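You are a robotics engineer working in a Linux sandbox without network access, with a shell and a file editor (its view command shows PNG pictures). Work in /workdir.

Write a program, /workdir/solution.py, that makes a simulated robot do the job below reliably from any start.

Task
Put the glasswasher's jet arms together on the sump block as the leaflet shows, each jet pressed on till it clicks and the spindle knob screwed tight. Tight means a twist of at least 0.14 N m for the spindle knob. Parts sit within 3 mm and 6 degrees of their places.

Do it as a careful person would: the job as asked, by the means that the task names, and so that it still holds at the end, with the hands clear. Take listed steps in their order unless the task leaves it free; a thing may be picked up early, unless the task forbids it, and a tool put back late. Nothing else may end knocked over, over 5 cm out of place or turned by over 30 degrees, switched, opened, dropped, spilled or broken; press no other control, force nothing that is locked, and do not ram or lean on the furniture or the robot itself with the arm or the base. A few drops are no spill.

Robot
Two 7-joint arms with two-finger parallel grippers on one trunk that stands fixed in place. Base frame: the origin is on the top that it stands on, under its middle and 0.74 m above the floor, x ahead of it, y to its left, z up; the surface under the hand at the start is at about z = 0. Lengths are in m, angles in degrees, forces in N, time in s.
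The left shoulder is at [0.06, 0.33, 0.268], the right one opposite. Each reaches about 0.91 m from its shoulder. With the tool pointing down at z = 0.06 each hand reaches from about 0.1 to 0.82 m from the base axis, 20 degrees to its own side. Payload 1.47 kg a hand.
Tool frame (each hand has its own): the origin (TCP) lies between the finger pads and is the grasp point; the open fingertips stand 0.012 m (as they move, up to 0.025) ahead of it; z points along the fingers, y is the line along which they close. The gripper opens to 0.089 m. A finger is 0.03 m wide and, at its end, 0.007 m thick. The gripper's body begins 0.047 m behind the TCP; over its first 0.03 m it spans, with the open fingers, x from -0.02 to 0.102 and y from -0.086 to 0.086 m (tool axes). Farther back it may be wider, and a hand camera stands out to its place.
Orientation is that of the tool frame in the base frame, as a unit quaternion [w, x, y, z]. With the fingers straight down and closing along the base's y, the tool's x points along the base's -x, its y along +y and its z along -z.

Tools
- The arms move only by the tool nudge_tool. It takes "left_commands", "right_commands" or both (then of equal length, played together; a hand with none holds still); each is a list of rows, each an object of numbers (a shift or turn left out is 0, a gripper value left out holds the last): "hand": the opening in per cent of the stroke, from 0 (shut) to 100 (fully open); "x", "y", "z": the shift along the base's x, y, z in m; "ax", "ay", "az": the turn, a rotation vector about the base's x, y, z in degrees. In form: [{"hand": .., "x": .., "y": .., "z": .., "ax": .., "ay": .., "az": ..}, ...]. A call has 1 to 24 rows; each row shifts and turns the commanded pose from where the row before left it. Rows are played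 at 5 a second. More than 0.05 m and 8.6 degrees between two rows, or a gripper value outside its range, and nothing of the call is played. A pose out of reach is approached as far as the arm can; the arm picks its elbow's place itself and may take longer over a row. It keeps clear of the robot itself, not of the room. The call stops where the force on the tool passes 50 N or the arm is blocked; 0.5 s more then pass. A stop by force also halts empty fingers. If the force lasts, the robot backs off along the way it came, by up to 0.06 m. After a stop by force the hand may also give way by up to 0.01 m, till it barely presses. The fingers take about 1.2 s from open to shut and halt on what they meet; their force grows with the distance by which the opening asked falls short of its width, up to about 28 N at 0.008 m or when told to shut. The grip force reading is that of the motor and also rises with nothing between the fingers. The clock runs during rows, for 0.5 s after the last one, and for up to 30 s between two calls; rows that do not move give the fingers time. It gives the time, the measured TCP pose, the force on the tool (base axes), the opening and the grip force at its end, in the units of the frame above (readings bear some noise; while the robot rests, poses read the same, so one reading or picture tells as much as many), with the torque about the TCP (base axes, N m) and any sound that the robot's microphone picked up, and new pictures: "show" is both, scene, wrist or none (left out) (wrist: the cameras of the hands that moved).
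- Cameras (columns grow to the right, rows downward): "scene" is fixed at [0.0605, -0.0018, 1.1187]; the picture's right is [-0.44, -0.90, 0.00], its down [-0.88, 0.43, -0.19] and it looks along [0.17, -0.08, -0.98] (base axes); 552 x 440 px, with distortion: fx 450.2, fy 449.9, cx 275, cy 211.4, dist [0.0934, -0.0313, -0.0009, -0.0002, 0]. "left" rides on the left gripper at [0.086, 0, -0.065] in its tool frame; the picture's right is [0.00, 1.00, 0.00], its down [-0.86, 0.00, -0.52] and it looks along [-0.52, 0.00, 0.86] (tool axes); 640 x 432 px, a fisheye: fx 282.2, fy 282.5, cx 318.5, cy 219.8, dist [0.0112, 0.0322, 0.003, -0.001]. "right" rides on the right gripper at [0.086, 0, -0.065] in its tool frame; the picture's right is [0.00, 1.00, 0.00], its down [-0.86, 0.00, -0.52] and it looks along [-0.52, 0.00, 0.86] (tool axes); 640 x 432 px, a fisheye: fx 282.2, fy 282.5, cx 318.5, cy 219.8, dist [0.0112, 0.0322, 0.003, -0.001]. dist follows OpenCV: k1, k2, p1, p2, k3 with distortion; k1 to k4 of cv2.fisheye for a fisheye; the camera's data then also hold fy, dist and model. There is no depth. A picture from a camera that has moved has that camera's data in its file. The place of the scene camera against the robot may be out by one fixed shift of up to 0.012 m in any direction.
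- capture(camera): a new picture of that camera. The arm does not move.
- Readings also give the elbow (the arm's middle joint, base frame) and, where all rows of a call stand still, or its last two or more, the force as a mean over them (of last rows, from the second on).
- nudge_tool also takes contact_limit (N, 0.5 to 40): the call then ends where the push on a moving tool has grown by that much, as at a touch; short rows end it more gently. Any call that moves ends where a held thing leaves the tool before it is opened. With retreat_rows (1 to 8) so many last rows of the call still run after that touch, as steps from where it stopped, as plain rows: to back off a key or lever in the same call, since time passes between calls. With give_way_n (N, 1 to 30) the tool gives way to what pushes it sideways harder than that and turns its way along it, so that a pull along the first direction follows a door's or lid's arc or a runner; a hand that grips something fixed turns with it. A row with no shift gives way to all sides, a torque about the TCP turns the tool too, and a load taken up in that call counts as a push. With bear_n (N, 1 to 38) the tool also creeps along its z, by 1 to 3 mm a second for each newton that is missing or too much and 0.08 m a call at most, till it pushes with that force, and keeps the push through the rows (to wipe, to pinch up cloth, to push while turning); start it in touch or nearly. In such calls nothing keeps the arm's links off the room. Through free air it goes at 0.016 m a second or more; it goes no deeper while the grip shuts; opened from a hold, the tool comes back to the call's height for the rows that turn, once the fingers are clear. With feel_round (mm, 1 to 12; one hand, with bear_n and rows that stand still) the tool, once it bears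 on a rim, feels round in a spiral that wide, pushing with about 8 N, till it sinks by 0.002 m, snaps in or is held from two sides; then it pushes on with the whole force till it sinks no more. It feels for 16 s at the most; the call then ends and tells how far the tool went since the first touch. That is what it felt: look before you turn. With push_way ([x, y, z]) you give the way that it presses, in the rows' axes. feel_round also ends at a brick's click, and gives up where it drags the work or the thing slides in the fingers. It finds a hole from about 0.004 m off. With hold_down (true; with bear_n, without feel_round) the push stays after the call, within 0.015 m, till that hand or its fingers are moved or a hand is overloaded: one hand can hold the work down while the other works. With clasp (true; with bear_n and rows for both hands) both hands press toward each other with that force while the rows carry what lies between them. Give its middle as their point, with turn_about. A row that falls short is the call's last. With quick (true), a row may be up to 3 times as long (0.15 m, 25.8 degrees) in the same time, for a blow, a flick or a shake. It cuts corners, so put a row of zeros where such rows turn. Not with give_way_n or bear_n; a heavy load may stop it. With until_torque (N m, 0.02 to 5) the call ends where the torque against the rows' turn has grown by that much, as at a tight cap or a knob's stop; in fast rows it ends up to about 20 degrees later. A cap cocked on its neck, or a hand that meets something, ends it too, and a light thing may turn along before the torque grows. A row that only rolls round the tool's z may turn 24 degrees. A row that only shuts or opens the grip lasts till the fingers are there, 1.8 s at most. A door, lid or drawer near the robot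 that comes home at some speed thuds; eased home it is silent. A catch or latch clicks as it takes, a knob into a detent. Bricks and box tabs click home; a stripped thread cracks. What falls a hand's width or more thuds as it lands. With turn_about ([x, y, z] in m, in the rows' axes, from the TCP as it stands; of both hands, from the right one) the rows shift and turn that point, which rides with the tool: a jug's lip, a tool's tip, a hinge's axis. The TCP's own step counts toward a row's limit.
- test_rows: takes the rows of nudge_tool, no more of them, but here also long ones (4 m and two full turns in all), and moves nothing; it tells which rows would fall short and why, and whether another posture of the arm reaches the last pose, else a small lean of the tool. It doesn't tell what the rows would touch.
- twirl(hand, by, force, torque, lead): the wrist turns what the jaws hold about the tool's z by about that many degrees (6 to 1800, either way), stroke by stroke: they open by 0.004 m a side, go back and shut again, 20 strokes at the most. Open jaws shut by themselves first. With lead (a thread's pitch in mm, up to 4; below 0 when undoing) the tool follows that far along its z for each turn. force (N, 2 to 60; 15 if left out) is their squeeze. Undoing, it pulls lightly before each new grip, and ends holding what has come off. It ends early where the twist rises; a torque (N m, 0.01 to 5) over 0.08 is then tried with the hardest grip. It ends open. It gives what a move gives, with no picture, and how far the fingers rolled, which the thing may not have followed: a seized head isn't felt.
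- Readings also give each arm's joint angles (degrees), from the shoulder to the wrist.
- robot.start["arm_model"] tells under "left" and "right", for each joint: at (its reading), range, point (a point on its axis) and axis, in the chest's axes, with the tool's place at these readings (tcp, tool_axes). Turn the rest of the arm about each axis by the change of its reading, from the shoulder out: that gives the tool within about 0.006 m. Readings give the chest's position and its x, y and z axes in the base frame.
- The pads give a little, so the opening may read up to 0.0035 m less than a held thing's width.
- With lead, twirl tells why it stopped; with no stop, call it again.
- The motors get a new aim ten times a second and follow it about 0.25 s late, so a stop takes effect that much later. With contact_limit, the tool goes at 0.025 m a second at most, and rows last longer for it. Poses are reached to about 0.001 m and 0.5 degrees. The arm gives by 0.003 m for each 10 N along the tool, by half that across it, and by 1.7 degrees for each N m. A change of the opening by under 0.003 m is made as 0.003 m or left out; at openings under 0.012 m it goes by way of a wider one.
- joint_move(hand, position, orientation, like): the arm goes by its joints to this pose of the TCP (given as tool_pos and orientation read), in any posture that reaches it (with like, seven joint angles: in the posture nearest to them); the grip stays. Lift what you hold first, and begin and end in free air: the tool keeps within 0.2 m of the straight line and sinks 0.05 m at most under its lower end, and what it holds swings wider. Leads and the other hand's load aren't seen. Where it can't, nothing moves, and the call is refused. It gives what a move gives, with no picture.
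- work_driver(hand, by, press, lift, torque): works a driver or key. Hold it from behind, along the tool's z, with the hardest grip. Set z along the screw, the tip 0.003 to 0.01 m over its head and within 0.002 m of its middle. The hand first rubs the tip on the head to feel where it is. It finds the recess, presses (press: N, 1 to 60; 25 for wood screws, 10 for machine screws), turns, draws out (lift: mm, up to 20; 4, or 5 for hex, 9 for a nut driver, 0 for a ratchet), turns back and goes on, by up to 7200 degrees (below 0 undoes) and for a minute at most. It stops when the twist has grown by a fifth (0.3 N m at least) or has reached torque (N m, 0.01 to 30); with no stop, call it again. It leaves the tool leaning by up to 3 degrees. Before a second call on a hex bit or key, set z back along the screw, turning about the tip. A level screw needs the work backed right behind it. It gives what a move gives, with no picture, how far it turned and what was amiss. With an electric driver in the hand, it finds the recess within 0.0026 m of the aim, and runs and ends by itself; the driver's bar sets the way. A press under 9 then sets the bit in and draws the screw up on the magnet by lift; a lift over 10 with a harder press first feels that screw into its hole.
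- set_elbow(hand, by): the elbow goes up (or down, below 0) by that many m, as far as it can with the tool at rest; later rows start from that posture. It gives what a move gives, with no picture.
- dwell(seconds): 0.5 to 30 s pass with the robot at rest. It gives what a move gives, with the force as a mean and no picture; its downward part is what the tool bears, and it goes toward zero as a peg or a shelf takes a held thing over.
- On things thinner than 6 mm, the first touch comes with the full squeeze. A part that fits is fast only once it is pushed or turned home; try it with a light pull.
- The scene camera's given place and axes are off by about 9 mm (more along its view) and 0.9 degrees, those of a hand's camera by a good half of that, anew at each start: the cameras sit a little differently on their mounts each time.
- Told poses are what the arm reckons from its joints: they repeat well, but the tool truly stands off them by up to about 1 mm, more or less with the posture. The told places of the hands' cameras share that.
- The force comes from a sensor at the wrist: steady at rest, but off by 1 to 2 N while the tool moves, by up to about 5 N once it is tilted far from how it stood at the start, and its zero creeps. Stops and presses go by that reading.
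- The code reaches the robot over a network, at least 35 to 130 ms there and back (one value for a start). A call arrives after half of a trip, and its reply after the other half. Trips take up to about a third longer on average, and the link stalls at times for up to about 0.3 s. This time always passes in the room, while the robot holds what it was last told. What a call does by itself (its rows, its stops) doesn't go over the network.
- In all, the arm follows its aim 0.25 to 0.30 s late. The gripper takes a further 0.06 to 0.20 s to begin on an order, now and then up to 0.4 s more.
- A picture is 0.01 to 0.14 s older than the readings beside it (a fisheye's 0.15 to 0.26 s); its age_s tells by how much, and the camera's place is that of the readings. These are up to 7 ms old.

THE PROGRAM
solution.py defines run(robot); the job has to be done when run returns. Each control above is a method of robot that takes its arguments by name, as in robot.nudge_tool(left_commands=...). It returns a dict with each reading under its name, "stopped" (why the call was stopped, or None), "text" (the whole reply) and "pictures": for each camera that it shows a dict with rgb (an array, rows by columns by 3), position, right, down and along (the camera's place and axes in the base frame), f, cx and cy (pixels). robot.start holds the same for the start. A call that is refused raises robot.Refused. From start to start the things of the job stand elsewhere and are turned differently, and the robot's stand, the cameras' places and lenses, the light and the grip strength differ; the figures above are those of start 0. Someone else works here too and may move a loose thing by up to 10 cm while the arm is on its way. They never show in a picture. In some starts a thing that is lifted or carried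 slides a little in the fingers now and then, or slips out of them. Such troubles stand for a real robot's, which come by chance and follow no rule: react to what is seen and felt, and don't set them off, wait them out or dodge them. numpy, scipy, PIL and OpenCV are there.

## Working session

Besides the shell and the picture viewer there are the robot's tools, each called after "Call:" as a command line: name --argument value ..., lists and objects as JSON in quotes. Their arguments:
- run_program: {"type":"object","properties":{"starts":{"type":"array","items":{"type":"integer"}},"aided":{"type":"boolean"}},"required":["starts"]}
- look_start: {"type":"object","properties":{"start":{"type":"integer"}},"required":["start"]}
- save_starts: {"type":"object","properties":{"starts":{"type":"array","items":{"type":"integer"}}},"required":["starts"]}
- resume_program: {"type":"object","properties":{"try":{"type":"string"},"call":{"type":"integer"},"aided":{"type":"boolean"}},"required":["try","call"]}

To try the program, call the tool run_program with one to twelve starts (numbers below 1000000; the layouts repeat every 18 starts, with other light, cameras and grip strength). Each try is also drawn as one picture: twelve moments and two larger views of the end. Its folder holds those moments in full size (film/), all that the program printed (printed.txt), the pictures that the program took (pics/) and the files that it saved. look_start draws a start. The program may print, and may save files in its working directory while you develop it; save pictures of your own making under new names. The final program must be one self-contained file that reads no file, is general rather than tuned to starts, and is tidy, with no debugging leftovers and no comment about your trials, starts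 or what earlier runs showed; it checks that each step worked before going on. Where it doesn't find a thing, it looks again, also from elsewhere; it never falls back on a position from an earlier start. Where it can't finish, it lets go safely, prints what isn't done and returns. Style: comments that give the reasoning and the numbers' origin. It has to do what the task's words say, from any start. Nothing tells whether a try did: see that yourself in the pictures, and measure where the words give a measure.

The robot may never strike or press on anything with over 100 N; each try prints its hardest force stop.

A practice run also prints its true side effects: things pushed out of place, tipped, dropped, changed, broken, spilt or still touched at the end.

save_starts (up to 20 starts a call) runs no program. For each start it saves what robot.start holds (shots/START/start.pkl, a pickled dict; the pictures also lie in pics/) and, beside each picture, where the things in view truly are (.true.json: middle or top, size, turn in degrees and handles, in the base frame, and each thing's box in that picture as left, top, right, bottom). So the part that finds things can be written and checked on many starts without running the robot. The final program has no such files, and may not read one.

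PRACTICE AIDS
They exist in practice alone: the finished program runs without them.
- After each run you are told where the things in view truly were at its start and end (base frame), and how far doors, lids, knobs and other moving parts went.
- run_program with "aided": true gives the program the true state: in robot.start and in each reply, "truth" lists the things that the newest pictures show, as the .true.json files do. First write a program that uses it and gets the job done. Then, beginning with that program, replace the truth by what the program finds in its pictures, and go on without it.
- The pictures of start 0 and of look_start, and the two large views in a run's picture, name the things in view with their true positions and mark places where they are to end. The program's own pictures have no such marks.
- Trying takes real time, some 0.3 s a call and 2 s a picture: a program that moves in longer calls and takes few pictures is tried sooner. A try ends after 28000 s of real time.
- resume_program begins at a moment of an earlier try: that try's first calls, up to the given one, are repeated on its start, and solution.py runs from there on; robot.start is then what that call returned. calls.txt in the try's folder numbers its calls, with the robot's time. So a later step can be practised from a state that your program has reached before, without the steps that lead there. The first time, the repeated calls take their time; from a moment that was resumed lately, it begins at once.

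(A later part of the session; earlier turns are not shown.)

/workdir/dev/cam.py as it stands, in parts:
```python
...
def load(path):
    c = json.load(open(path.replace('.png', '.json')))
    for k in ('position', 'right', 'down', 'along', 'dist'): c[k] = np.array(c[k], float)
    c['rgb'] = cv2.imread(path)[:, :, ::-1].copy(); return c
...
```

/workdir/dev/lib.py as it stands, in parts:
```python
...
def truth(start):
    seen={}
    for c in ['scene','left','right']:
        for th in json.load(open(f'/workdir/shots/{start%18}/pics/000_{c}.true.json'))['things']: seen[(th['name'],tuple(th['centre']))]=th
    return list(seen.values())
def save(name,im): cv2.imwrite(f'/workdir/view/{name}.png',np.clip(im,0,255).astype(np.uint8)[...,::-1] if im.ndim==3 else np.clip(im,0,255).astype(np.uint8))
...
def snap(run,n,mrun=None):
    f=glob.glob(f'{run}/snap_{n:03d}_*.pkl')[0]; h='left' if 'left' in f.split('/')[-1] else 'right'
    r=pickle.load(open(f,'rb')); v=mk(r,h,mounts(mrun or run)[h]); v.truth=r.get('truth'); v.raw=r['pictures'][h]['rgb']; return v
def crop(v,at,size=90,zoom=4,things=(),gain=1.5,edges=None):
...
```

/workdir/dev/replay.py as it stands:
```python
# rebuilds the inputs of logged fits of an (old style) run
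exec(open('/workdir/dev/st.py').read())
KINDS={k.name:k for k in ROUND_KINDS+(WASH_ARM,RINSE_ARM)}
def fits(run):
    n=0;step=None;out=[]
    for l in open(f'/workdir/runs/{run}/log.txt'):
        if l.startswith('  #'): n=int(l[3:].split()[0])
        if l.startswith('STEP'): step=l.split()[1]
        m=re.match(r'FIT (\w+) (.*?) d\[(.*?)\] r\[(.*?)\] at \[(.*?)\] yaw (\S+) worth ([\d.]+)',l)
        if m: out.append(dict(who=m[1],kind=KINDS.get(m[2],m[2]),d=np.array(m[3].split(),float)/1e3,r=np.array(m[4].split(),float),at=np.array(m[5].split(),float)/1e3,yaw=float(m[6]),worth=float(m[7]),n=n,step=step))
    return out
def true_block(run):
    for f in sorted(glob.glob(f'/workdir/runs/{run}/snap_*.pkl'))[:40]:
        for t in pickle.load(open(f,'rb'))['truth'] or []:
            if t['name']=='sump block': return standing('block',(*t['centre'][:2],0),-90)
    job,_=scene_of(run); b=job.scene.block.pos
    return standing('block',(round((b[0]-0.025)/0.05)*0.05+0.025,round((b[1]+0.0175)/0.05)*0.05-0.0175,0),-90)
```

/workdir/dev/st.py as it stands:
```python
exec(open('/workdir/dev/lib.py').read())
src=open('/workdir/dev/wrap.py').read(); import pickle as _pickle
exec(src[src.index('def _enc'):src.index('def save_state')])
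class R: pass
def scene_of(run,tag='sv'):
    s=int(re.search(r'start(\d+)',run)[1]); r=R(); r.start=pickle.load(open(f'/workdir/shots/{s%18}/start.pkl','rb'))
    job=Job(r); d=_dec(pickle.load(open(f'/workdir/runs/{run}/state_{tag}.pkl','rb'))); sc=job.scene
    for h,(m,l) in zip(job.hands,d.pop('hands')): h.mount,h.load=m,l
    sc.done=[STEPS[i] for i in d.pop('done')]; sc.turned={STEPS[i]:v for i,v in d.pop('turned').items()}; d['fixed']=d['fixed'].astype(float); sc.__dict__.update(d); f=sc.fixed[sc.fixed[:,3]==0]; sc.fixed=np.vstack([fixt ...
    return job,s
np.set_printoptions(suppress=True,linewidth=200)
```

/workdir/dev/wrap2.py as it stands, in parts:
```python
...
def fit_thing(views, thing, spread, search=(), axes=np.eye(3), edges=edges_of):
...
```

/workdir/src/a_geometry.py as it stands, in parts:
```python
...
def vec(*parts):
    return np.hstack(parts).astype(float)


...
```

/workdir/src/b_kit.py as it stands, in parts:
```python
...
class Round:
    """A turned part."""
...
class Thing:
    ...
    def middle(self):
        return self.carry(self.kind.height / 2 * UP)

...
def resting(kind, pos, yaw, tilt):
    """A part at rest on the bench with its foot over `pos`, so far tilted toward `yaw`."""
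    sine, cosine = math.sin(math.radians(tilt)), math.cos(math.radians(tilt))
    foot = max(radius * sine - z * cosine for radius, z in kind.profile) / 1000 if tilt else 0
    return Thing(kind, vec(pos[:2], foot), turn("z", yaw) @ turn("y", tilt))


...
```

```bash
cd /workdir && for r in 030_start68 030_start69 030_start76; do echo == $r; awk '/^STEP 15/{p=1} /^STEP square/{p=0} p' runs/$r/log.txt | grep -v "rows': '1 '}" | head -42 | cut -c1-330; done
```

```text
== 030_start68
STEP 15 spindle knob 0
  #537 joint r {'position': [0.39, -0.322, 0.29]} -> [390.8, -322.3, 290.3] F[-0.5, 0.0, 0.0] T[-0.02, -0.08, 0.01] w44.6 g0 t633  
  #538 nudge r {'rows': '1  hand=46'} -> [390.8, -322.1, 290.0] F[-0.3, -0.1, 0.0] T[0.0, -0.06, 0.01] w41.8 g0 t634  
PICK spindle knob right [ 0.39  -0.322  0.   ] tilt 0 yaw -170 lean -0
  #540 nudge r {'rows': '5 z-195'} -> [390.0, -322.7, 95.0] F[0.1, 0.3, 0.0] T[-0.05, 0.01, 0.01] w41.8 g0 t636  
  #542 capture right
FIT find_again spindle knob d[-0.2 -0.8  0. ] r[0. 0. 0.] at [ 390.3 -323.     0. ] yaw 0.0 worth 0.71 
FIT find_again spindle knob d[-1.4 -0.1  0. ] r[0. 0. 0.] at [ 390.4 -323.     0. ] yaw 0.0 worth 0.72 
FIT find_again spindle knob d[-0.5 -0.   0. ] r[0. 0. 0.] at [ 402.7 -320.6   14.6] yaw -168.0 worth 0.40 
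  #544 nudge r {'rows': '2 x-0.2 y-0.8 z-50'} -> [390.3, -323.2, 45.0] F[0.0, 0.0, 0.5] T[-0.02, -0.01, 0.01] w41.8 g0 t638  
  #545 nudge r {'contact_limit': 5, 'rows': '1 z-18'} -> [390.2, -323.0, 26.6] F[0.2, 0.1, 0.0] T[-0.03, 0.03, 0.0] w41.8 g0 t640  
  #546 nudge r {'rows': '1  hand=0'} -> [390.3, -323.0, 26.7] F[0.4, 0.1, 0.5] T[-0.02, 0.05, 0.01] w28.8 g29 t641  
  #547 nudge r {'rows': '7 z+263'} -> [390.0, -323.0, 290.2] F[0.1, -0.1, -0.4] T[0.01, 0.01, 0.0] w28.8 g28 t643  
  #548 joint r {'position': [0.325, -0.167, 0.29]} -> [324.3, -166.9, 290.2] F[0.1, 0.2, 0.2] T[-0.05, 0.01, 0.01] w28.8 g28 t645  
  #551 nudge r {'rows': '3 x-17.1 y-9.7 z-87.3 az-0.1'} -> [307.7, -176.9, 202.3] F[0.3, 0.2, -0.1] T[-0.04, 0.04, 0.01] w28.8 g27 t646  
  #553 capture right
FIT check_load spindle knob d[-0.7 -0.   0. ] r[0. 0. 0.] at [ 308.5 -176.4  175.9] yaw -150.1 worth 0.45 
FIT rival spindle knob d[ 0.3  0.2 -1.1] r[0. 0. 0.] at [ 307.7 -177.2  174.8] yaw -150.1 worth 0.46 
FIT measure_block block d[-0.5 -0.5  0. ] r[0. 0. 0.] at [ 324.6 -167.5    0. ] yaw -89.9 worth 0.40 
  #554 nudge r {'rows': '1 x+16.2 y+9.1 z-15'} -> [324.4, -168.1, 187.9] F[0.0, 0.1, -0.3] T[-0.03, -0.01, 0.01] w28.8 g28 t648  
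  #555 nudge r {'contact_limit': 4, 'rows': '1 z-15'} -> [325.0, -167.7, 175.5] F[2.6, 1.3, -0.2] T[-0.04, -0.06, 0.0] w28.8 g28 t650 row 1: TOUCH 
  #556 twirl r {'by': 1800, 'force': 20, 'torque': 0.24, 'lead': 1.25} -> [325.3, -167.0, 171.2] F[0.3, 0.3, 0.2] T[-0.06, 0.04, 0.01] w42.5 g0 t714  {'fingers rolled': 1100.0, 'strokes': 7}
     TEXT ['fingers rolled: 1100.0', 'strokes: 7']
  #557 twirl r {'by': 1800, 'force': 20, 'torque': 0.24, 'lead': 1.25} -> [324.9, -167.5, 167.9] F[-0.1, 0.1, -0.2] T[-0.03, -0.01, 0.01] w43.2 g0 t776  {'fingers rolled': 900.0, 'strokes': 6}
     TEXT ['fingers rolled: 900.0', 'strokes: 6']
  #558 twirl r {'by': 1800, 'force': 20, 'torque': 0.24, 'lead': 1.25} -> [324.9, -166.7, 168.2] F[0.1, 0.0, 0.5] T[-0.02, 0.01, 0.01] w42.8 g0 t801 the twist at the wrist rose to the torque asked for {'fingers rolled': 133.0, 'strokes': 3}
     TEXT ['fingers rolled: 133.0', 'strokes: 3', 'stopped: the twist at the wrist rose to the torque asked for']
  #559 nudge r {'rows': '2 y+0.3 z+60'} -> [324.8, -166.2, 228.5] F[0.5, 0.1, 0.2] T[-0.04, 0.06, 0.01] w42.8 g0 t802  
  #561 capture right
FIT shows_seated spindle knob d[ 0.8 -1.3  1.6] r[0. 0. 0.] at [ 325.4 -168.8  141.6] yaw -89.9 worth 0.55 
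STATE 15 after call 561 time 802.7
== 030_start69
STEP 15 spindle knob 0
  #717 joint r {'position': [0.351, -0.337, 0.254]} -> [351.9, -337.6, 254.0] F[0.0, 0.2, 0.0] T[-0.04, 0.0, 0.0] w45.2 g0 t865  
  #718 joint r {'position': [0.296, -0.531, 0.29]} -> [295.9, -531.0, 290.0] F[0.0, 0.1, 0.2] T[-0.03, 0.0, 0.01] w45.2 g0 t866  
  #719 nudge r {'rows': '1  hand=46'} -> [296.0, -530.9, 289.9] F[0.3, 0.3, 0.0] T[-0.04, 0.05, 0.0] w41.3 g0 t868  
PICK spindle knob right [ 0.296 -0.531  0.   ] tilt 0 yaw -220 lean -0
  #721 nudge r {'rows': '5 x+0.1 z-195'} -> [295.5, -531.1, 95.0] F[0.3, 0.2, 0.1] T[-0.03, 0.03, 0.01] w41.3 g0 t870  
  #723 capture right
FIT find_again spindle knob d[-1.7 -1.   0. ] r[0. 0. 0.] at [ 294.4 -531.9    0. ] yaw 0.0 worth 0.58 
FIT find_again spindle knob d[-1.6  1.4  0. ] r[0. 0. 0.] at [ 294.4 -532.     0. ] yaw 0.0 worth 0.60 
FIT find_again spindle knob d[0.2 0.1 0. ] r[0. 0. 0.] at [ 305.6 -540.5   14.6] yaw -216.0 worth 0.29 
  #725 nudge r {'rows': '2 x-1.7 y-1 z-50'} -> [294.8, -531.8, 45.1] F[0.0, 0.3, 0.3] T[-0.06, 0.0, 0.0] w41.3 g0 t872  
  #726 nudge r {'contact_limit': 5, 'rows': '1 z-18'} -> [294.0, -531.8, 26.9] F[-0.2, 0.1, 0.0] T[-0.01, -0.03, 0.0] w41.3 g0 t874  
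  #727 nudge r {'rows': '1  hand=0'} -> [293.9, -531.7, 26.9] F[-0.2, 0.2, 0.3] T[-0.01, -0.03, 0.0] w28.7 g28 t875  
  #728 nudge r {'rows': '7 x-0.1 z+263'} -> [294.2, -531.8, 290.2] F[0.3, 0.1, -0.1] T[-0.03, 0.05, 0.01] w28.7 g28 t877  
  #729 joint r {'position': [0.349, -0.339, 0.291]} -> [349.1, -338.8, 290.7] F[0.1, 0.0, 0.3] T[-0.01, 0.01, -0.01] w28.7 g28 t878  
  #730 joint r {'position': [0.275, -0.168, 0.29]} -> [275.1, -167.3, 289.9] F[-0.5, -0.1, -0.4] T[0.0, -0.06, 0.0] w28.7 g28 t880  
  #733 nudge r {'rows': '3 x-17.2 y-9.4 z-87.1'} -> [257.8, -176.6, 203.0] F[-0.2, 0.3, -0.2] T[-0.05, -0.04, 0.01] w28.7 g28 t881  
  #735 capture right
FIT check_load spindle knob d[-0.1 -0.1  0. ] r[0. 0. 0.] at [ 258.3 -176.1  176.4] yaw -150.1 worth 0.57 
FIT rival spindle knob d[ 0.7 -0.2 -0.7] r[0. 0. 0.] at [ 257.6 -176.4  175.7] yaw -150.1 worth 0.52 
FIT measure_block block d[-0.6  0.2  0. ] r[0. 0. 0.] at [ 275.1 -166.4    0. ] yaw -90.0 worth 0.48 
  #736 nudge r {'rows': '1 x+16.7 y+10.1 z-15'} -> [274.7, -166.8, 187.4] F[-0.4, 0.2, -0.4] T[-0.03, -0.05, 0.01] w28.7 g28 t883  
  #737 nudge r {'contact_limit': 4, 'rows': '1 z-15'} -> [275.4, -166.7, 182.2] F[0.2, -0.9, 0.8] T[-0.14, 0.08, -0.03] w28.7 g28 t884 row 1: TOUCH 
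  #738 twirl r {'by': 1800, 'force': 20, 'torque': 0.24, 'lead': 1.25} -> [274.9, -167.2, 179.7] F[0.1, 0.0, 0.2] T[0.0, 0.01, 0.01] w42.9 g0 t950  {'fingers rolled': 1100.0, 'strokes': 7}
     TEXT ['fingers rolled: 1100.0', 'strokes: 7']
  #739 twirl r {'by': 1800, 'force': 20, 'torque': 0.24, 'lead': 1.25} -> [274.6, -167.1, 176.8] F[0.3, -0.2, -0.1] T[0.03, 0.04, 0.01] w43.6 g0 t1014  {'fingers rolled': 900.0, 'strokes': 6}
     TEXT ['fingers rolled: 900.0', 'strokes: 6']
  #740 twirl r {'by': 1800, 'force': 20, 'torque': 0.24, 'lead': 1.25} -> [274.7, -166.8, 175.6] F[0.1, 0.1, 0.1] T[-0.01, 0.01, 0.0] w42.9 g0 t1051 the twist at the wrist rose to the torque asked for {'fingers rolled': 308.0, 'strokes': 4}
     TEXT ['fingers rolled: 308.0', 'strokes: 4', 'stopped: the twist at the wrist rose to the torque asked for']
Trouble: the knob has jammed on the thread.
  #741 nudge r {'rows': '3 x-1.5 y-0.2 z+114.4'} -> [273.0, -167.3, 290.0] F[-0.1, 0.1, -0.1] T[-0.01, -0.02, 0.01] w42.9 g0 t1052  
  #742 joint r {'position': [0.174, -0.575, 0.33]} -> [173.4, -574.9, 329.6] F[0.1, 0.3, 0.0] T[-0.04, 0.01, 0.0] w42.9 g0 t1055  
  #743 joint l {'position': [0.35, 0.25, 0.28]} -> [350.3, 249.7, 280.1] F[0.8, -0.3, -0.1] T[0.07, 0.15, -0.02] w36.3 g0 t1058  
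  #744 nudge l {'rows': '1  hand=100'} -> [350.3, 249.9, 280.1] F[0.6, -0.1, -0.1] T[0.03, 0.12, -0.02] w88.4 g0 t1060  
  #746 capture left
  #747 joint l {'position': [0.45, 0.1, 0.28]} -> [449.7, 99.4, 280.2] F[0.8, 0.1, -0.3] T[-0.01, 0.14, -0.02] w88.4 g0 t1063  
  #748 nudge l {'rows': '1  hand=100'} -> [449.7, 99.8, 280.3] F[0.8, -0.1, 0.0] T[0.02, 0.14, -0.02] w88.4 g0 t1064  
  #750 capture left
  #751 joint l {'position': [0.42, 0.22, 0.28]} -> [420.2, 220.0, 280.0] F[0.8, -0.7, 0.2] T[0.13, 0.13, -0.02] w88.4 g0 t1069  
  #752 nudge l {'rows': '1  hand=100'} -> [419.9, 219.7, 280.0] F[0.6, -0.2, 0.2] T[0.06, 0.1, -0.03] w88.4 g0 t1070  
  #754 capture left
  #755 joint l {'position': [0.3, 0.05, 0.28]} -> [300.2, 50.1, 279.8] F[0.5, -0.2, 0.2] T[0.05, 0.09, -0.03] w88.4 g0 t1073  
== 030_start76
STEP 15 spindle knob 0
  #707 joint r {'position': [0.325, -0.432, 0.273]} -> [325.1, -432.1, 273.8] F[0.2, -0.3, -0.6] T[0.06, 0.07, 0.0] w45.2 g0 t793  
  #708 joint r {'position': [0.174, -0.575, 0.33]} -> [173.2, -574.8, 329.9] F[0.3, -0.9, -0.3] T[0.14, 0.07, 0.0] w45.2 g0 t795  
  #709 joint l {'position': [0.539, 0.236, 0.29]} -> [540.0, 234.8, 290.4] F[0.3, 0.8, 0.1] T[-0.1, 0.04, 0.0] w28.8 g0 t796  
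  #710 nudge l {'rows': '1  hand=46'} -> [539.2, 235.8, 290.2] F[0.1, 0.9, 0.1] T[-0.12, 0.02, 0.0] w40.8 g0 t797  
PICK spindle knob left [0.539 0.236 0.   ] tilt 0 yaw -190 lean -0
  #712 nudge l {'rows': '5 z-195'} -> [539.7, 236.0, 94.7] F[0.4, 0.7, -0.2] T[-0.1, 0.06, -0.01] w40.8 g0 t799  
  #714 capture left
FIT find_again spindle knob d[1.7 2.  0. ] r[0. 0. 0.] at [540.9 238.    0. ] yaw 0.0 worth 0.60 
FIT find_again spindle knob d[-1.6  0.1  0. ] r[0. 0. 0.] at [541.3 238.3   0. ] yaw 0.0 worth 0.64 
FIT find_again spindle knob d[-1.  -0.3  0. ] r[0. 0. 0.] at [553.5 235.5  14.6] yaw -192.0 worth 0.43 
  #716 nudge l {'rows': '2 x+1.7 y+2 z-50'} -> [541.5, 238.1, 45.3] F[0.1, 0.7, 0.3] T[-0.1, 0.02, -0.01] w40.8 g0 t801  
  #717 nudge l {'contact_limit': 5, 'rows': '1 z-18'} -> [541.3, 238.4, 27.5] F[0.2, 0.5, -0.1] T[-0.07, 0.02, -0.01] w40.8 g0 t802  
  #718 nudge l {'rows': '1  hand=0'} -> [541.2, 238.5, 27.4] F[0.2, 0.6, -0.1] T[-0.07, 0.03, 0.0] w28.8 g28 t804  
  #719 nudge l {'rows': '7 z+263'} -> [540.7, 238.4, 289.7] F[0.4, 0.8, -0.1] T[-0.1, 0.06, 0.0] w28.8 g28 t806  
  #720 joint l {'position': [0.325, -0.218, 0.29]} -> [325.8, -217.8, 290.2] F[0.4, 0.5, 0.0] T[-0.06, 0.05, 0.0] w28.8 g28 t808  
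  #723 nudge l {'rows': '3 x-10.1 y+17.2 z-86.6'} -> [315.9, -200.7, 203.6] F[0.3, 0.5, 0.1] T[-0.05, 0.04, -0.01] w28.8 g28 t809  
  #725 capture left
FIT check_load spindle knob d[-0.7 -0.1  0. ] r[0. 0. 0.] at [ 316.3 -201.   175.8] yaw -239.6 worth 0.48 
FIT rival spindle knob d[ 1.5 -0.1 -1.9] r[0. 0. 0.] at [ 315.2 -199.1  173.9] yaw -239.6 worth 0.55 
FIT measure_block block d[-0.1  0.1  0. ] r[0. 0. 0.] at [ 325.3 -217.4    0. ] yaw -89.8 worth 0.46 
  #726 nudge l {'rows': '1 x+9.5 y-16.6 z-15'} -> [325.8, -217.4, 187.6] F[0.2, 0.4, 0.0] T[-0.07, 0.04, 0.0] w28.8 g28 t811  
  #727 nudge l {'contact_limit': 4, 'rows': '1 z-15'} -> [325.1, -217.8, 182.4] F[0.9, -2.4, -1.1] T[-0.22, 0.01, 0.0] w28.8 g28 t812 row 1: TOUCH 
  #728 twirl l {'by': 1800, 'force': 20, 'torque': 0.24, 'lead': 1.25} -> [331.2, -214.9, 181.8] F[0.0, 0.8, 0.3] T[-0.12, 0.0, 0.0] w0.0 g23 t833 the grip shut on nothing {'heard': 'thud', 'fingers rolled': 170.0, 'strokes': 2}
     TEXT ['heard: thud', 'fingers rolled: 170.0', 'strokes: 2', 'stopped: the grip shut on nothing']
  #729 twirl l {'by': 1800, 'force': 20, 'torque': 0.24, 'lead': 1.25} -> [331.2, -214.9, 181.9] F[0.0, 0.8, 0.3] T[-0.11, 0.01, 0.0] w0.0 g23 t836 the jaws are shut, and hold nothing {'fingers rolled': 0.0, 'strokes': 0}
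     TEXT ['fingers rolled: 0.0', 'strokes: 0', 'stopped: the jaws are shut, and hold nothing']
  #730 twirl l {'by': 1800, 'force': 20, 'torque': 0.24, 'lead': 1.25} -> [331.2, -214.9, 181.8] F[0.1, 1.0, 0.3] T[-0.13, 0.01, 0.0] w0.0 g23 t838 the jaws are shut, and hold nothing {'fingers rolled': 0.0, 'strokes': 0}
     TEXT ['fingers rolled: 0.0', 'strokes: 0', 'stopped: the jaws are shut, and hold nothing']
  #731 twirl l {'by': 1800, 'force': 20, 'torque': 0.24, 'lead': 1.25} -> [331.2, -214.9, 181.9] F[0.0, 0.9, 0.3] T[-0.13, 0.0, 0.0] w0.0 g23 t840 the jaws are shut, and hold nothing {'fingers rolled': 0.0, 'strokes': 0}
     TEXT ['fingers rolled: 0.0', 'strokes: 0', 'stopped: the jaws are shut, and hold nothing']
  #732 twirl l {'by': 1800, 'force': 20, 'torque': 0.24, 'lead': 1.25} -> [331.2, -214.9, 181.9] F[0.1, 0.9, 0.2] T[-0.13, 0.01, 0.0] w0.0 g23 t842 the jaws are shut, and hold nothing {'fingers rolled': 0.0, 'strokes': 0}
     TEXT ['fingers rolled: 0.0', 'strokes: 0', 'stopped: the jaws are shut, and hold nothing']
  #733 twirl l {'by': 1800, 'force': 20, 'torque': 0.24, 'lead': 1.25} -> [331.2, -214.9, 181.8] F[0.1, 0.9, 0.3] T[-0.11, 0.01, -0.01] w0.0 g23 t844 the jaws are shut, and hold nothing {'fingers rolled': 0.0, 'strokes': 0}
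     TEXT ['fingers rolled: 0.0', 'strokes: 0', 'stopped: the jaws are shut, and hold nothing']
Trouble: the knob does not get tight.
  #734 nudge l {'rows': '3 z+108.2'} -> [330.6, -215.5, 288.4] F[0.4, 0.8, 0.4] T[-0.11, 0.06, -0.01] w0.0 g22 t846  
  #735 joint l {'position': [0.35, 0.25, 0.28]} -> [349.7, 249.7, 280.5] F[0.3, 0.5, 0.4] T[-0.06, 0.05, 0.0] w0.0 g23 t849  
  #736 nudge l {'rows': '1  hand=100'} -> [349.8, 249.7, 280.3] F[0.3, 0.7, 0.4] T[-0.09, 0.04, 0.0] w88.8 g0 t851  
  #738 capture left
  #739 joint l {'position': [0.45, 0.1, 0.28]} -> [450.0, 100.4, 280.0] F[0.1, 0.9, 0.5] T[-0.13, 0.02, 0.0] w88.8 g0 t855  
  #740 nudge l {'rows': '1  hand=100'} -> [450.0, 100.4, 280.0] F[0.0, 0.9, 0.5] T[-0.12, 0.01, 0.0] w88.8 g0 t856  
```

```bash
cd /workdir && cat > /tmp/k1.py <<'EOF'
exec(open('/workdir/dev/st.py').read())
for t in truth(0):
    if 'knob' in t['name'] or 'spindle' in t['name']: print(t)
for run,ns in (('030_start76',range(735,995)),('030_start70',range(500,1210))):
    last=None
    for f in sorted(glob.glob(f'/workdir/runs/{run}/snap_*.pkl')):
        n=int(f.split('snap_')[1].split('_')[0])
        if n not in ns: continue
        r=pickle.load(open(f,'rb'))
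        for t in r['truth'] or []:
            if 'knob' in t['name']:
                key=(tuple(t['centre']),t.get('tilt'),t.get('turn'))
                if key!=last: print(run,n,t)
                last=key
EOF
python /tmp/k1.py; grep -n -A12 "^PICK spindle" runs/030_start76/log.txt | grep -E "PICK|capture|FIT" | cut -c1-150;  grep -n -A12 "^PICK spindle" runs/030_start70/log.txt | grep -E "PICK|capture|FIT" | cut -c1-150
```

```text
{'name': 'spindle knob', 'centre': [0.154, -0.204, 0.008], 'size': [0.029, 0.029, 0.015], 'yaw': 27.0, 'tilt': 0, 'foot_top_z': [0.0, 0.015], 'box': [337, -67, 366, -40]}
030_start76 738 {'name': 'spindle knob', 'centre': [0.491, 0.063, 0.015], 'size': [0.029, 0.029, 0.015], 'yaw': -112.0, 'tilt': 90, 'foot_top_z': [-0.005, 0.035]}
030_start76 978 {'name': 'spindle knob', 'centre': [0.154, -0.058, 0.015], 'size': [0.029, 0.029, 0.015], 'yaw': 8.0, 'tilt': 90, 'foot_top_z': [-0.006, 0.035]}
030_start76 989 {'name': 'spindle knob', 'centre': [0.307, -0.227, 0.19], 'size': [0.029, 0.029, 0.015], 'yaw': -31.0, 'tilt': 90, 'foot_top_z': [0.17, 0.211]}
030_start70 1003 {'name': 'spindle knob', 'centre': [0.325, -0.167, 0.149], 'size': [0.029, 0.029, 0.015], 'yaw': -2.0, 'tilt': 180, 'foot_top_z': [0.141, 0.156]}
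030_start70 510 {'name': 'spindle knob', 'centre': [0.341, -0.504, 0.008], 'size': [0.029, 0.029, 0.015], 'yaw': 97.0, 'tilt': 0, 'foot_top_z': [0.0, 0.015]}
030_start70 532 {'name': 'spindle knob', 'centre': [0.141, -0.55, 0.008], 'size': [0.029, 0.029, 0.015], 'yaw': 145.0, 'tilt': 180, 'foot_top_z': [0.0, 0.015]}
030_start70 821 {'name': 'spindle knob', 'centre': [0.308, -0.177, 0.183], 'size': [0.029, 0.029, 0.015], 'yaw': -115.0, 'tilt': 180, 'foot_top_z': [0.176, 0.191]}
030_start70 835 {'name': 'spindle knob', 'centre': [0.325, -0.167, 0.149], 'size': [0.029, 0.029, 0.015], 'yaw': -2.0, 'tilt': 180, 'foot_top_z': [0.141, 0.156]}
164:PICK spindle knob left [ 0.164 -0.26   0.   ] tilt 0 yaw -150 lean 22
167-  #131 capture left
168-FIT find_again spindle knob d[-0.7  1.1  0. ] r[0. 0. 0.] at [ 163.  -258.5    0. ] yaw 0.0 worth 0.77 
169-FIT find_again spindle knob d[-0.5  0.5  0. ] r[0. 0. 0.] at [ 163.1 -258.5    0. ] yaw 0.0 worth 0.79 
170-FIT find_again spindle knob d[0.  0.1 0. ] r[0. 0. 0.] at [ 177.4 -250.9   14.6] yaw -150.0 worth 0.21 
897:PICK spindle knob left [0.539 0.236 0.   ] tilt 0 yaw -190 lean -0
900-  #714 capture left
901-FIT find_again spindle knob d[1.7 2.  0. ] r[0. 0. 0.] at [540.9 238.    0. ] yaw 0.0 worth 0.60 
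902-FIT find_again spindle knob d[-1.6  0.1  0. ] r[0. 0. 0.] at [541.3 238.3   0. ] yaw 0.0 worth 0.64 
903-FIT find_again spindle knob d[-1.  -0.3  0. ] r[0. 0. 0.] at [553.5 235.5  14.6] yaw -192.0 worth 0.43 
974:PICK spindle knob left [0.494 0.063 0.   ] tilt 0 yaw 0 lean 8
977-  #778 capture left
978-FIT find_again spindle knob d[ 0.3 -0.5  0. ] r[0. 0. 0.] at [494.1  62.3   0. ] yaw 0.0 worth 0.26 
979-FIT find_again spindle knob d[-0.4  0.2  0. ] r[0. 0. 0.] at [495.   59.3   0. ] yaw 0.0 worth 0.21 
980-FIT find_again spindle knob d[ 0.5 -0.3  0. ] r[0. 0. 0.] at [497.   61.8  14.6] yaw -156.0 worth 0.20 
986-  #783 capture left
1026:PICK spindle knob left [0.494 0.063 0.   ] tilt 0 yaw 0 lean 8
1029-  #823 capture left
1030-FIT find_again spindle knob d[-0.2 -0.4  0. ] r[0. 0. 0.] at [493.5  62.5   0. ] yaw 0.0 worth 0.26 
1031-FIT find_again spindle knob d[0.3 0.3 0. ] r[0. 0. 0.] at [495.8  63.3   0. ] yaw 0.0 worth 0.20 
1032-FIT find_again spindle knob d[-0.4 -0.3  0. ] r[0. 0. 0.] at [495.6  59.1  14.6] yaw -210.0 worth 0.39 
1038-  #828 capture left
1078:PICK spindle knob left [0.494 0.061 0.   ] tilt 0 yaw 0 lean 8
1081-  #868 capture left
1082-FIT find_again spindle knob d[1.  0.8 0. ] r[0. 0. 0.] at [494.7  62.1   0. ] yaw 0.0 worth 0.31 
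1083-FIT find_again spindle knob d[0.1 0.5 0. ] r[0. 0. 0.] at [495.6  63.6   0. ] yaw 0.0 worth 0.24 
1084-FIT find_again spindle knob d[-0.5 -0.4  0. ] r[0. 0. 0.] at [495.6  59.1  14.6] yaw -210.0 worth 0.39 
1090-  #873 capture left
1130:PICK spindle knob left [0.494 0.063 0.   ] tilt 0 yaw 0 lean 8
1133-  #913 capture left
1134-FIT find_again spindle knob d[-4.7  1.9  0. ] r[0. 0. 0.] at [489.2  64.4   0. ] yaw 0.0 worth 0.39 
1135-FIT find_again spindle knob d[-0.6  0.5  0. ] r[0. 0. 0.] at [495.4  61.    0. ] yaw 0.0 worth 0.23 
1136-FIT find_again spindle knob d[-0.5  1.   0. ] r[0. 0. 0.] at [496.5  64.4  14.6] yaw -156.0 worth 0.21 
1142-  #918 capture left
1182:PICK spindle knob left [0.494 0.062 0.   ] tilt 0 yaw 0 lean 8
1185-  #958 capture left
1186-FIT find_again spindle knob d[-4.8  1.8  0. ] r[0. 0. 0.] at [489.1  64.3   0. ] yaw 0.0 worth 0.42 
1187-FIT find_again spindle knob d[-1.1  0.3  0. ] r[0. 0. 0.] at [494.8  60.7   0. ] yaw 0.0 worth 0.26 
1188-FIT find_again spindle knob d[0.2 0.8 0. ] r[0. 0. 0.] at [497.   64.3  14.6] yaw -156.0 worth 0.24 
1205:PICK spindle knob right [ 0.15 -0.06  0.  ] tilt 0 yaw -110 lean -0
1208-  #978 capture right
1209-FIT find_again spindle knob d[4.8 1.7 0. ] r[0. 0. 0.] at [154.4 -58.2   0. ] yaw -240.2 worth 0.43 
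1210-FIT find_again spindle knob d[0.1 0.2 0. ] r[0. 0. 0.] at [154.9 -62.1  -0. ] yaw -240.2 worth 0.30 
1211-FIT find_again spindle knob d[-0.1  1.   0. ] r[0. 0. 0.] at [157.8 -64.8  14.6] yaw -252.0 worth 0.42 
993:PICK spindle knob right [ 0.142 -0.548  0.   ] tilt 0 yaw -250 lean -0
996-  #809 capture right
997-FIT find_again spindle knob d[-0.6 -2.7  0. ] r[0. 0. 0.] at [ 141.3 -550.7    0. ] yaw 0.0 worth 0.66 
998-FIT find_again spindle knob d[-0.2 -1.1  0. ] r[0. 0. 0.] at [ 142.6 -553.9   -0. ] yaw 0.0 worth 0.53 
999-FIT find_again spindle knob d[ 0.7 -0.1  0. ] r[0. 0. 0.] at [ 145.4 -564.5   14.6] yaw -264.0 worth 0.38 
```

```bash
cd /workdir && cat > /tmp/k2.py <<'EOF'
exec(open('/workdir/dev/st.py').read())
R='/workdir/runs/'
items=[('030_start76',131,(0.163,-0.2585,0.008)),('030_start76',714,(0.541,0.238,0.008)),('030_start70',809,(0.141,-0.55,0.008)),('030_start76',778,(0.491,0.063,0.015)),('030_start76',978,(0.154,-0.058,0.015)),('030_start76',725,(0.316,-0.201,0.183)),('030_start70',821,(0.308,-0.177,0.183)),('030_start68',561,(0.325,-0.167,0.149))]
ims=[crop(snap(R+r,n),at,size=55 if n not in (725,821) else 73,zoom=4 if n not in (725,821) else 3,gain=3.0) for r,n,at in items]
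ims=[cv2.resize(i,(440,440)) for i in ims]
save('k',np.vstack([np.hstack(ims[:4]),np.hstack(ims[4:])]))
EOF
python /tmp/k2.py
```

```text
(no output)
```

View /workdir/view/k.png

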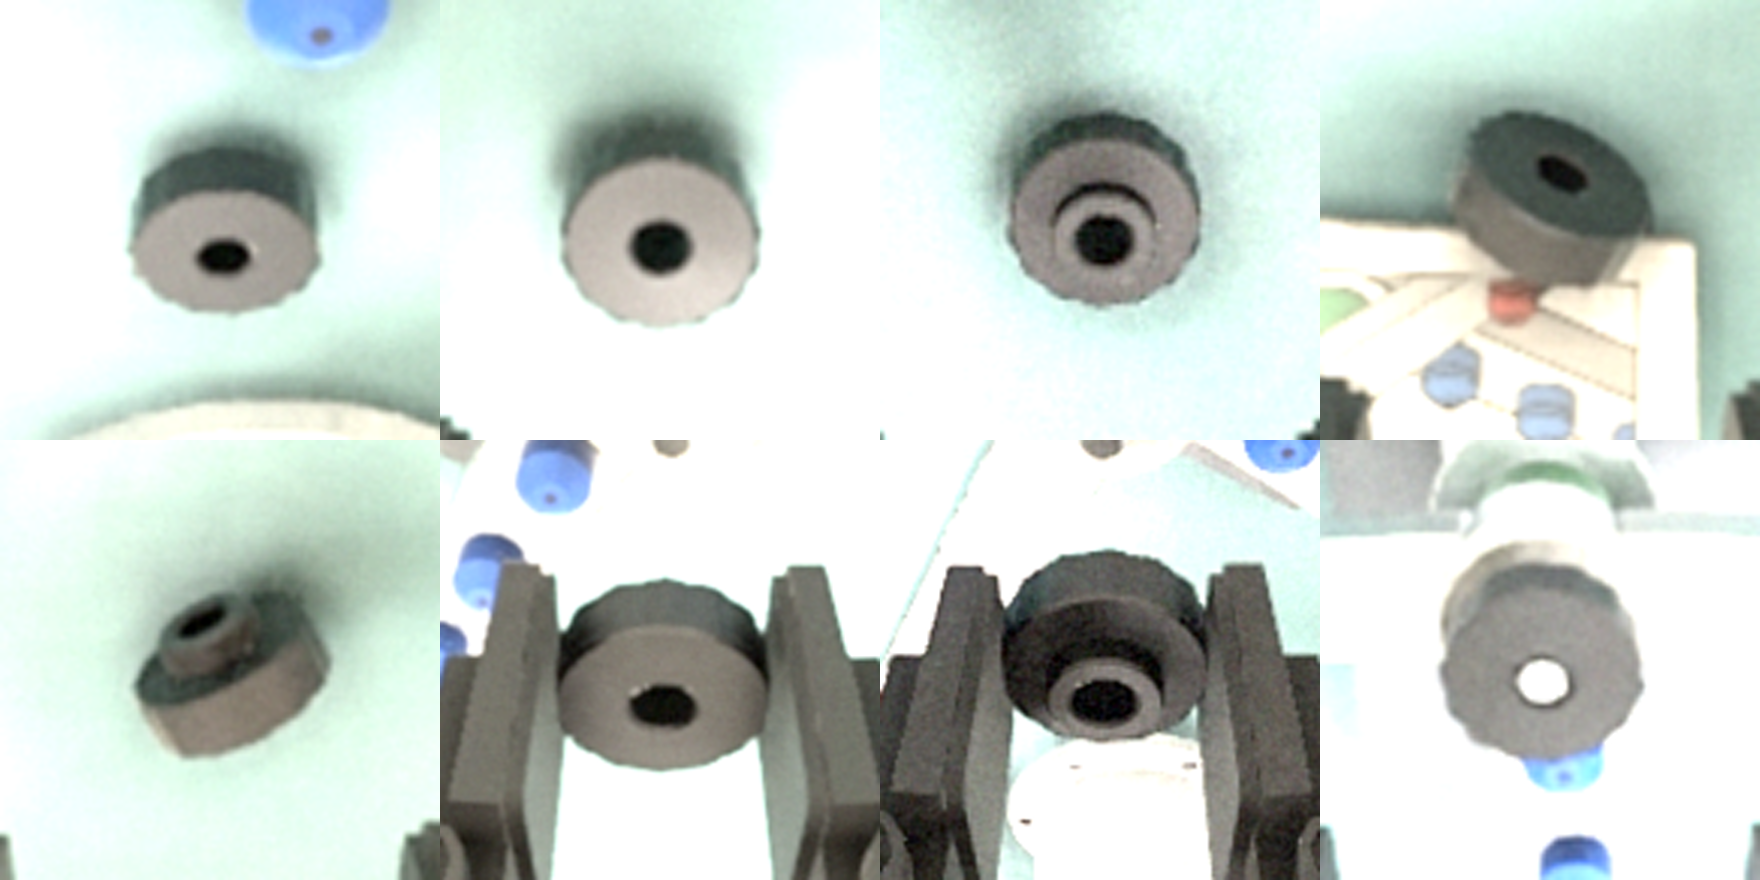

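```bash
cd /workdir && cat > /tmp/k3.py <<'EOF'
exec(open('/workdir/dev/st.py').read())
R='/workdir/runs/'
items=[('030_start76',131,(0.163,-0.2585),0,0),('030_start76',714,(0.541,0.238),0,0),('030_start70',809,(0.141,-0.55),0,180),('030_start76',778,(0.491,0.063),None,90),('030_start76',823,(0.491,0.063),None,90),('030_start76',978,(0.154,-0.058),None,90)]
def kind(r,zd,rc,b,h=15): return Round('k',1,'black',((rc,0.2),(rc,zd),(r,zd),(r,h)),b/1000,0.002,(90,180))
vs=[snap(R+r,n) for r,n,*_ in items]
def place(k,at,yaw,tilt):
    p=resting(k,at,yaw,tilt); p.pos=p.pos+(vec(at,0)-p.middle)*(1,1,0); return p
k=kind(14.3,5,8.3,4.2); poses=[]
for v,(r,n,at,yaw,tilt) in zip(vs,items):
    best=max((fit_thing([v],place(k,at,y,tilt),(0.002,0.002,0,0,0,3 if tilt==90 else 0),((0,0.003,0.001),(1,0.003,0.001))) for y in (range(0,360,15) if yaw is None else (0,))),key=lambda f:f[1])
    print(r,n,best[1],best[0].middle,best[0].yaw); poses.append(best[0])
def score(k):
    out=[]
    for v,p in zip(vs,poses):
        out.append(fit_thing([v],place(k,p.middle[:2],p.yaw,round(p.tilt)),(0.001,0.001,0,0,0,2 if 80<p.tilt<100 else 0))[1])
    return np.round(out,2),round(np.mean(out),3)
for r in (13.8,14,14.2,14.4,14.6): print('r',r,score(kind(r,5,8.3,4.2)))
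for z in (4,4.5,5,5.5,6,6.5): print('zd',z,score(kind(14.3,z,8.3,4.2)))
for z in (7.2,7.5,7.8,8,8.3): print('rc',z,score(kind(14.3,5,z,4.2)))
for z in (4,4.2,4.4,4.6): print('b',z,score(kind(14.3,5,8,z)))
for z in (14.4,14.7,15,15.3): print('h',z,score(kind(14.3,5,8,4.3,z)))
save('k',np.vstack([np.hstack([crop(v,p.middle,55,4,[p],3.0) for v,p in zip(vs[a:a+3],poses[a:a+3])]) for a in (0,3)]))
EOF
python /tmp/k3.py
```

```text
030_start76 131 0.8170731707317073 [ 0.16322263 -0.25862036  0.0075    ] 0.0
030_start76 714 0.6470588235294118 [0.54072773 0.23779098 0.0075    ] 0.0
030_start70 809 0.5985915492957746 [ 0.14137919 -0.55021693  0.0075    ] 0.0
030_start76 778 0.6590909090909091 [0.48910432 0.06278199 0.0143    ] -201.75349245034977
030_start76 823 0.5909090909090909 [0.48928615 0.06297811 0.0143    ] -200.68798675559503
030_start76 978 0.706766917293233 [ 0.15432361 -0.05792112  0.0143    ] -81.07517089697248
r 13.8 (array([0.66, 0.55, 0.51, 0.6 , 0.64, 0.68]), np.float64(0.607))
r 14 (array([0.76, 0.66, 0.52, 0.65, 0.67, 0.67]), np.float64(0.655))
r 14.2 (array([0.79, 0.67, 0.62, 0.67, 0.63, 0.72]), np.float64(0.684))
r 14.4 (array([0.79, 0.65, 0.61, 0.61, 0.62, 0.69]), np.float64(0.661))
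r 14.6 (array([0.67, 0.65, 0.65, 0.64, 0.63, 0.59]), np.float64(0.637))
zd 4 (array([0.76, 0.6 , 0.68, 0.61, 0.61, 0.69]), np.float64(0.659))
zd 4.5 (array([0.74, 0.65, 0.66, 0.56, 0.64, 0.69]), np.float64(0.657))
zd 5 (array([0.78, 0.62, 0.63, 0.58, 0.62, 0.71]), np.float64(0.659))
zd 5.5 (array([0.83, 0.64, 0.57, 0.68, 0.67, 0.62]), np.float64(0.667))
zd 6 (array([0.84, 0.63, 0.53, 0.71, 0.66, 0.52]), np.float64(0.649))
zd 6.5 (array([0.78, 0.63, 0.49, 0.63, 0.6 , 0.51]), np.float64(0.605))
rc 7.2 (array([0.78, 0.62, 0.66, 0.62, 0.67, 0.67]), np.float64(0.671))
rc 7.5 (array([0.78, 0.62, 0.7 , 0.62, 0.67, 0.68]), np.float64(0.68))
rc 7.8 (array([0.78, 0.62, 0.66, 0.6 , 0.69, 0.68]), np.float64(0.673))
rc 8 (array([0.78, 0.62, 0.63, 0.64, 0.67, 0.72]), np.float64(0.677))
rc 8.3 (array([0.78, 0.62, 0.63, 0.58, 0.62, 0.71]), np.float64(0.659))
b 4 (array([0.82, 0.59, 0.66, 0.72, 0.64, 0.73]), np.float64(0.692))
b 4.2 (array([0.78, 0.62, 0.63, 0.64, 0.67, 0.72]), np.float64(0.677))
b 4.4 (array([0.78, 0.69, 0.68, 0.6 , 0.58, 0.71]), np.float64(0.674))
b 4.6 (array([0.66, 0.66, 0.69, 0.53, 0.58, 0.69]), np.float64(0.634))
h 14.4 (array([0.79, 0.65, 0.64, 0.67, 0.7 , 0.72]), np.float64(0.695))
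h 14.7 (array([0.8 , 0.67, 0.64, 0.68, 0.68, 0.72]), np.float64(0.7))
h 15 (array([0.76, 0.68, 0.65, 0.6 , 0.64, 0.71]), np.float64(0.673))
h 15.3 (array([0.71, 0.69, 0.7 , 0.56, 0.59, 0.66]), np.float64(0.652))
```

View /workdir/view/k.png

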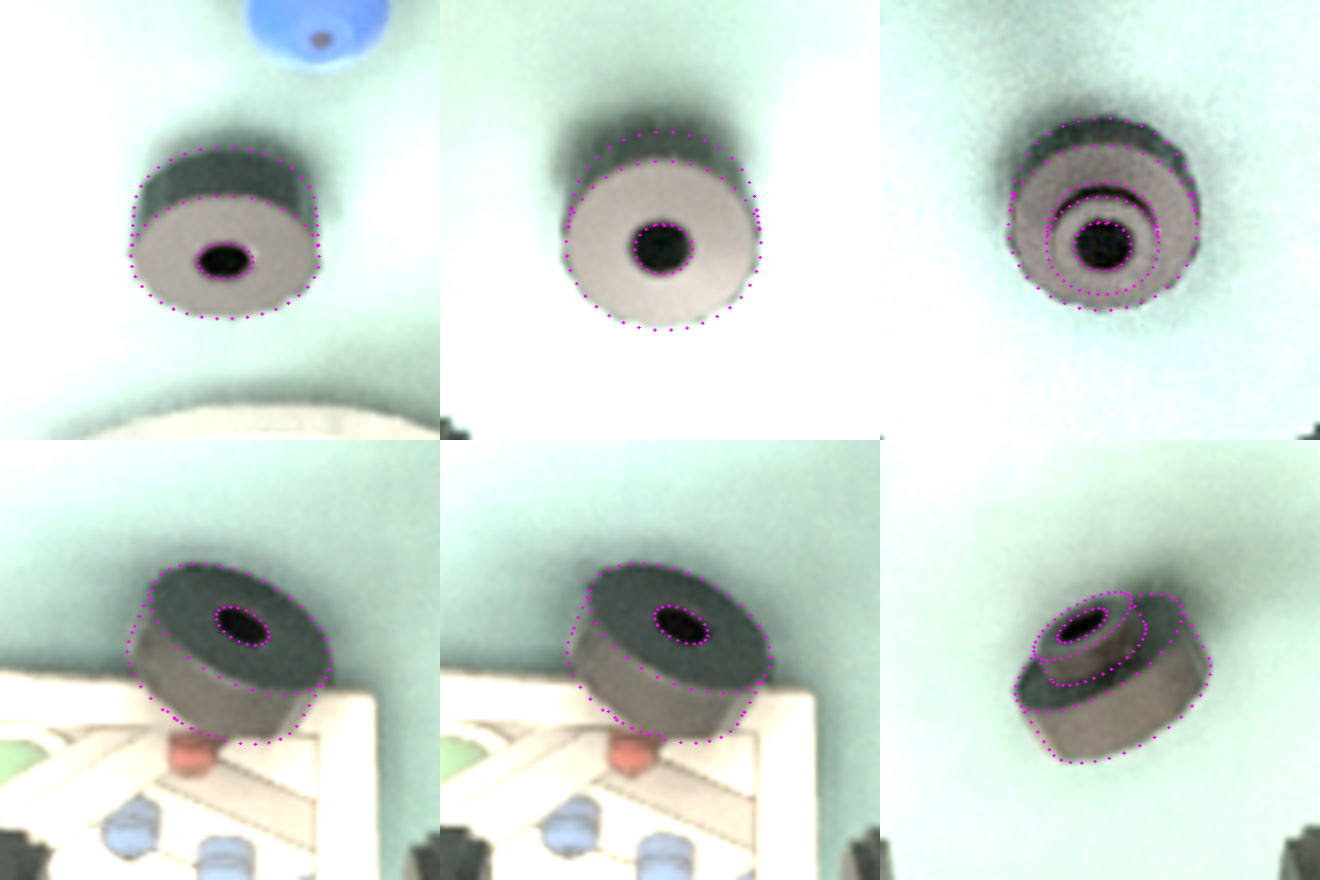

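```bash
cd /workdir && cat > /tmp/s1.py <<'EOF'
exec(open('/workdir/dev/replay.py').read())
import os
data=[]
for run in sorted(glob.glob('/workdir/runs/030*')):
    name=os.path.basename(run); fs=fits(name)
    for i,f in enumerate(fs):
        if f['who']=='measure_block' and f['step'] in ('2','3','10','11','14','15') and fs[i-1]['who']=='rival':
            l=fs[i-2]
            data.append((name,f['n'],f['step'],f['at'],f['yaw'],f['worth'],l['kind'].name,l['at'],l['yaw']))
pickle.dump(data,open('/tmp/sp.pkl','wb'))
for s in ('2','3','10','11','14','15'): print(s,[d[5] for d in data if d[2]==s])
sel=[d for d in data if d[0] in('030_start89','030_start68')][:12]
ims=[crop(snap('/workdir/runs/'+d[0],d[1]),vec(d[3][:2],0.147),36,4,(),1.2) for d in sel]
while len(ims)<12: ims.append(ims[0]*0)
print([(d[2],d[5]) for d in sel])
save('k',np.vstack([np.hstack(ims[:6]),np.hstack(ims[6:])]))
EOF
python /tmp/s1.py
```

```text
2 [0.58, 0.56, 0.57, 0.56, 0.54, 0.56, 0.51, 0.64, 0.56, 0.59, 0.56, 0.54]
3 [0.71, 0.51, 0.63, 0.59, 0.67, 0.58, 0.63, 0.66, 0.57, 0.51, 0.6]
10 [0.49, 0.44, 0.69, 0.61, 0.57, 0.47, 0.67, 0.55, 0.42, 0.54]
11 [0.63, 0.62, 0.58, 0.49, 0.54, 0.49, 0.49, 0.58, 0.55, 0.47]
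14 [0.61, 0.52, 0.56, 0.64, 0.69, 0.62, 0.79, 0.62]
15 [0.4, 0.48, 0.6, 0.48, 0.38, 0.46, 0.5, 0.31, 0.4]
[('2', 0.58), ('3', 0.71), ('10', 0.49), ('11', 0.63), ('14', 0.61), ('15', 0.4), ('2', 0.54), ('3', 0.6), ('10', 0.54), ('11', 0.47), ('14', 0.62), ('15', 0.31)]
```

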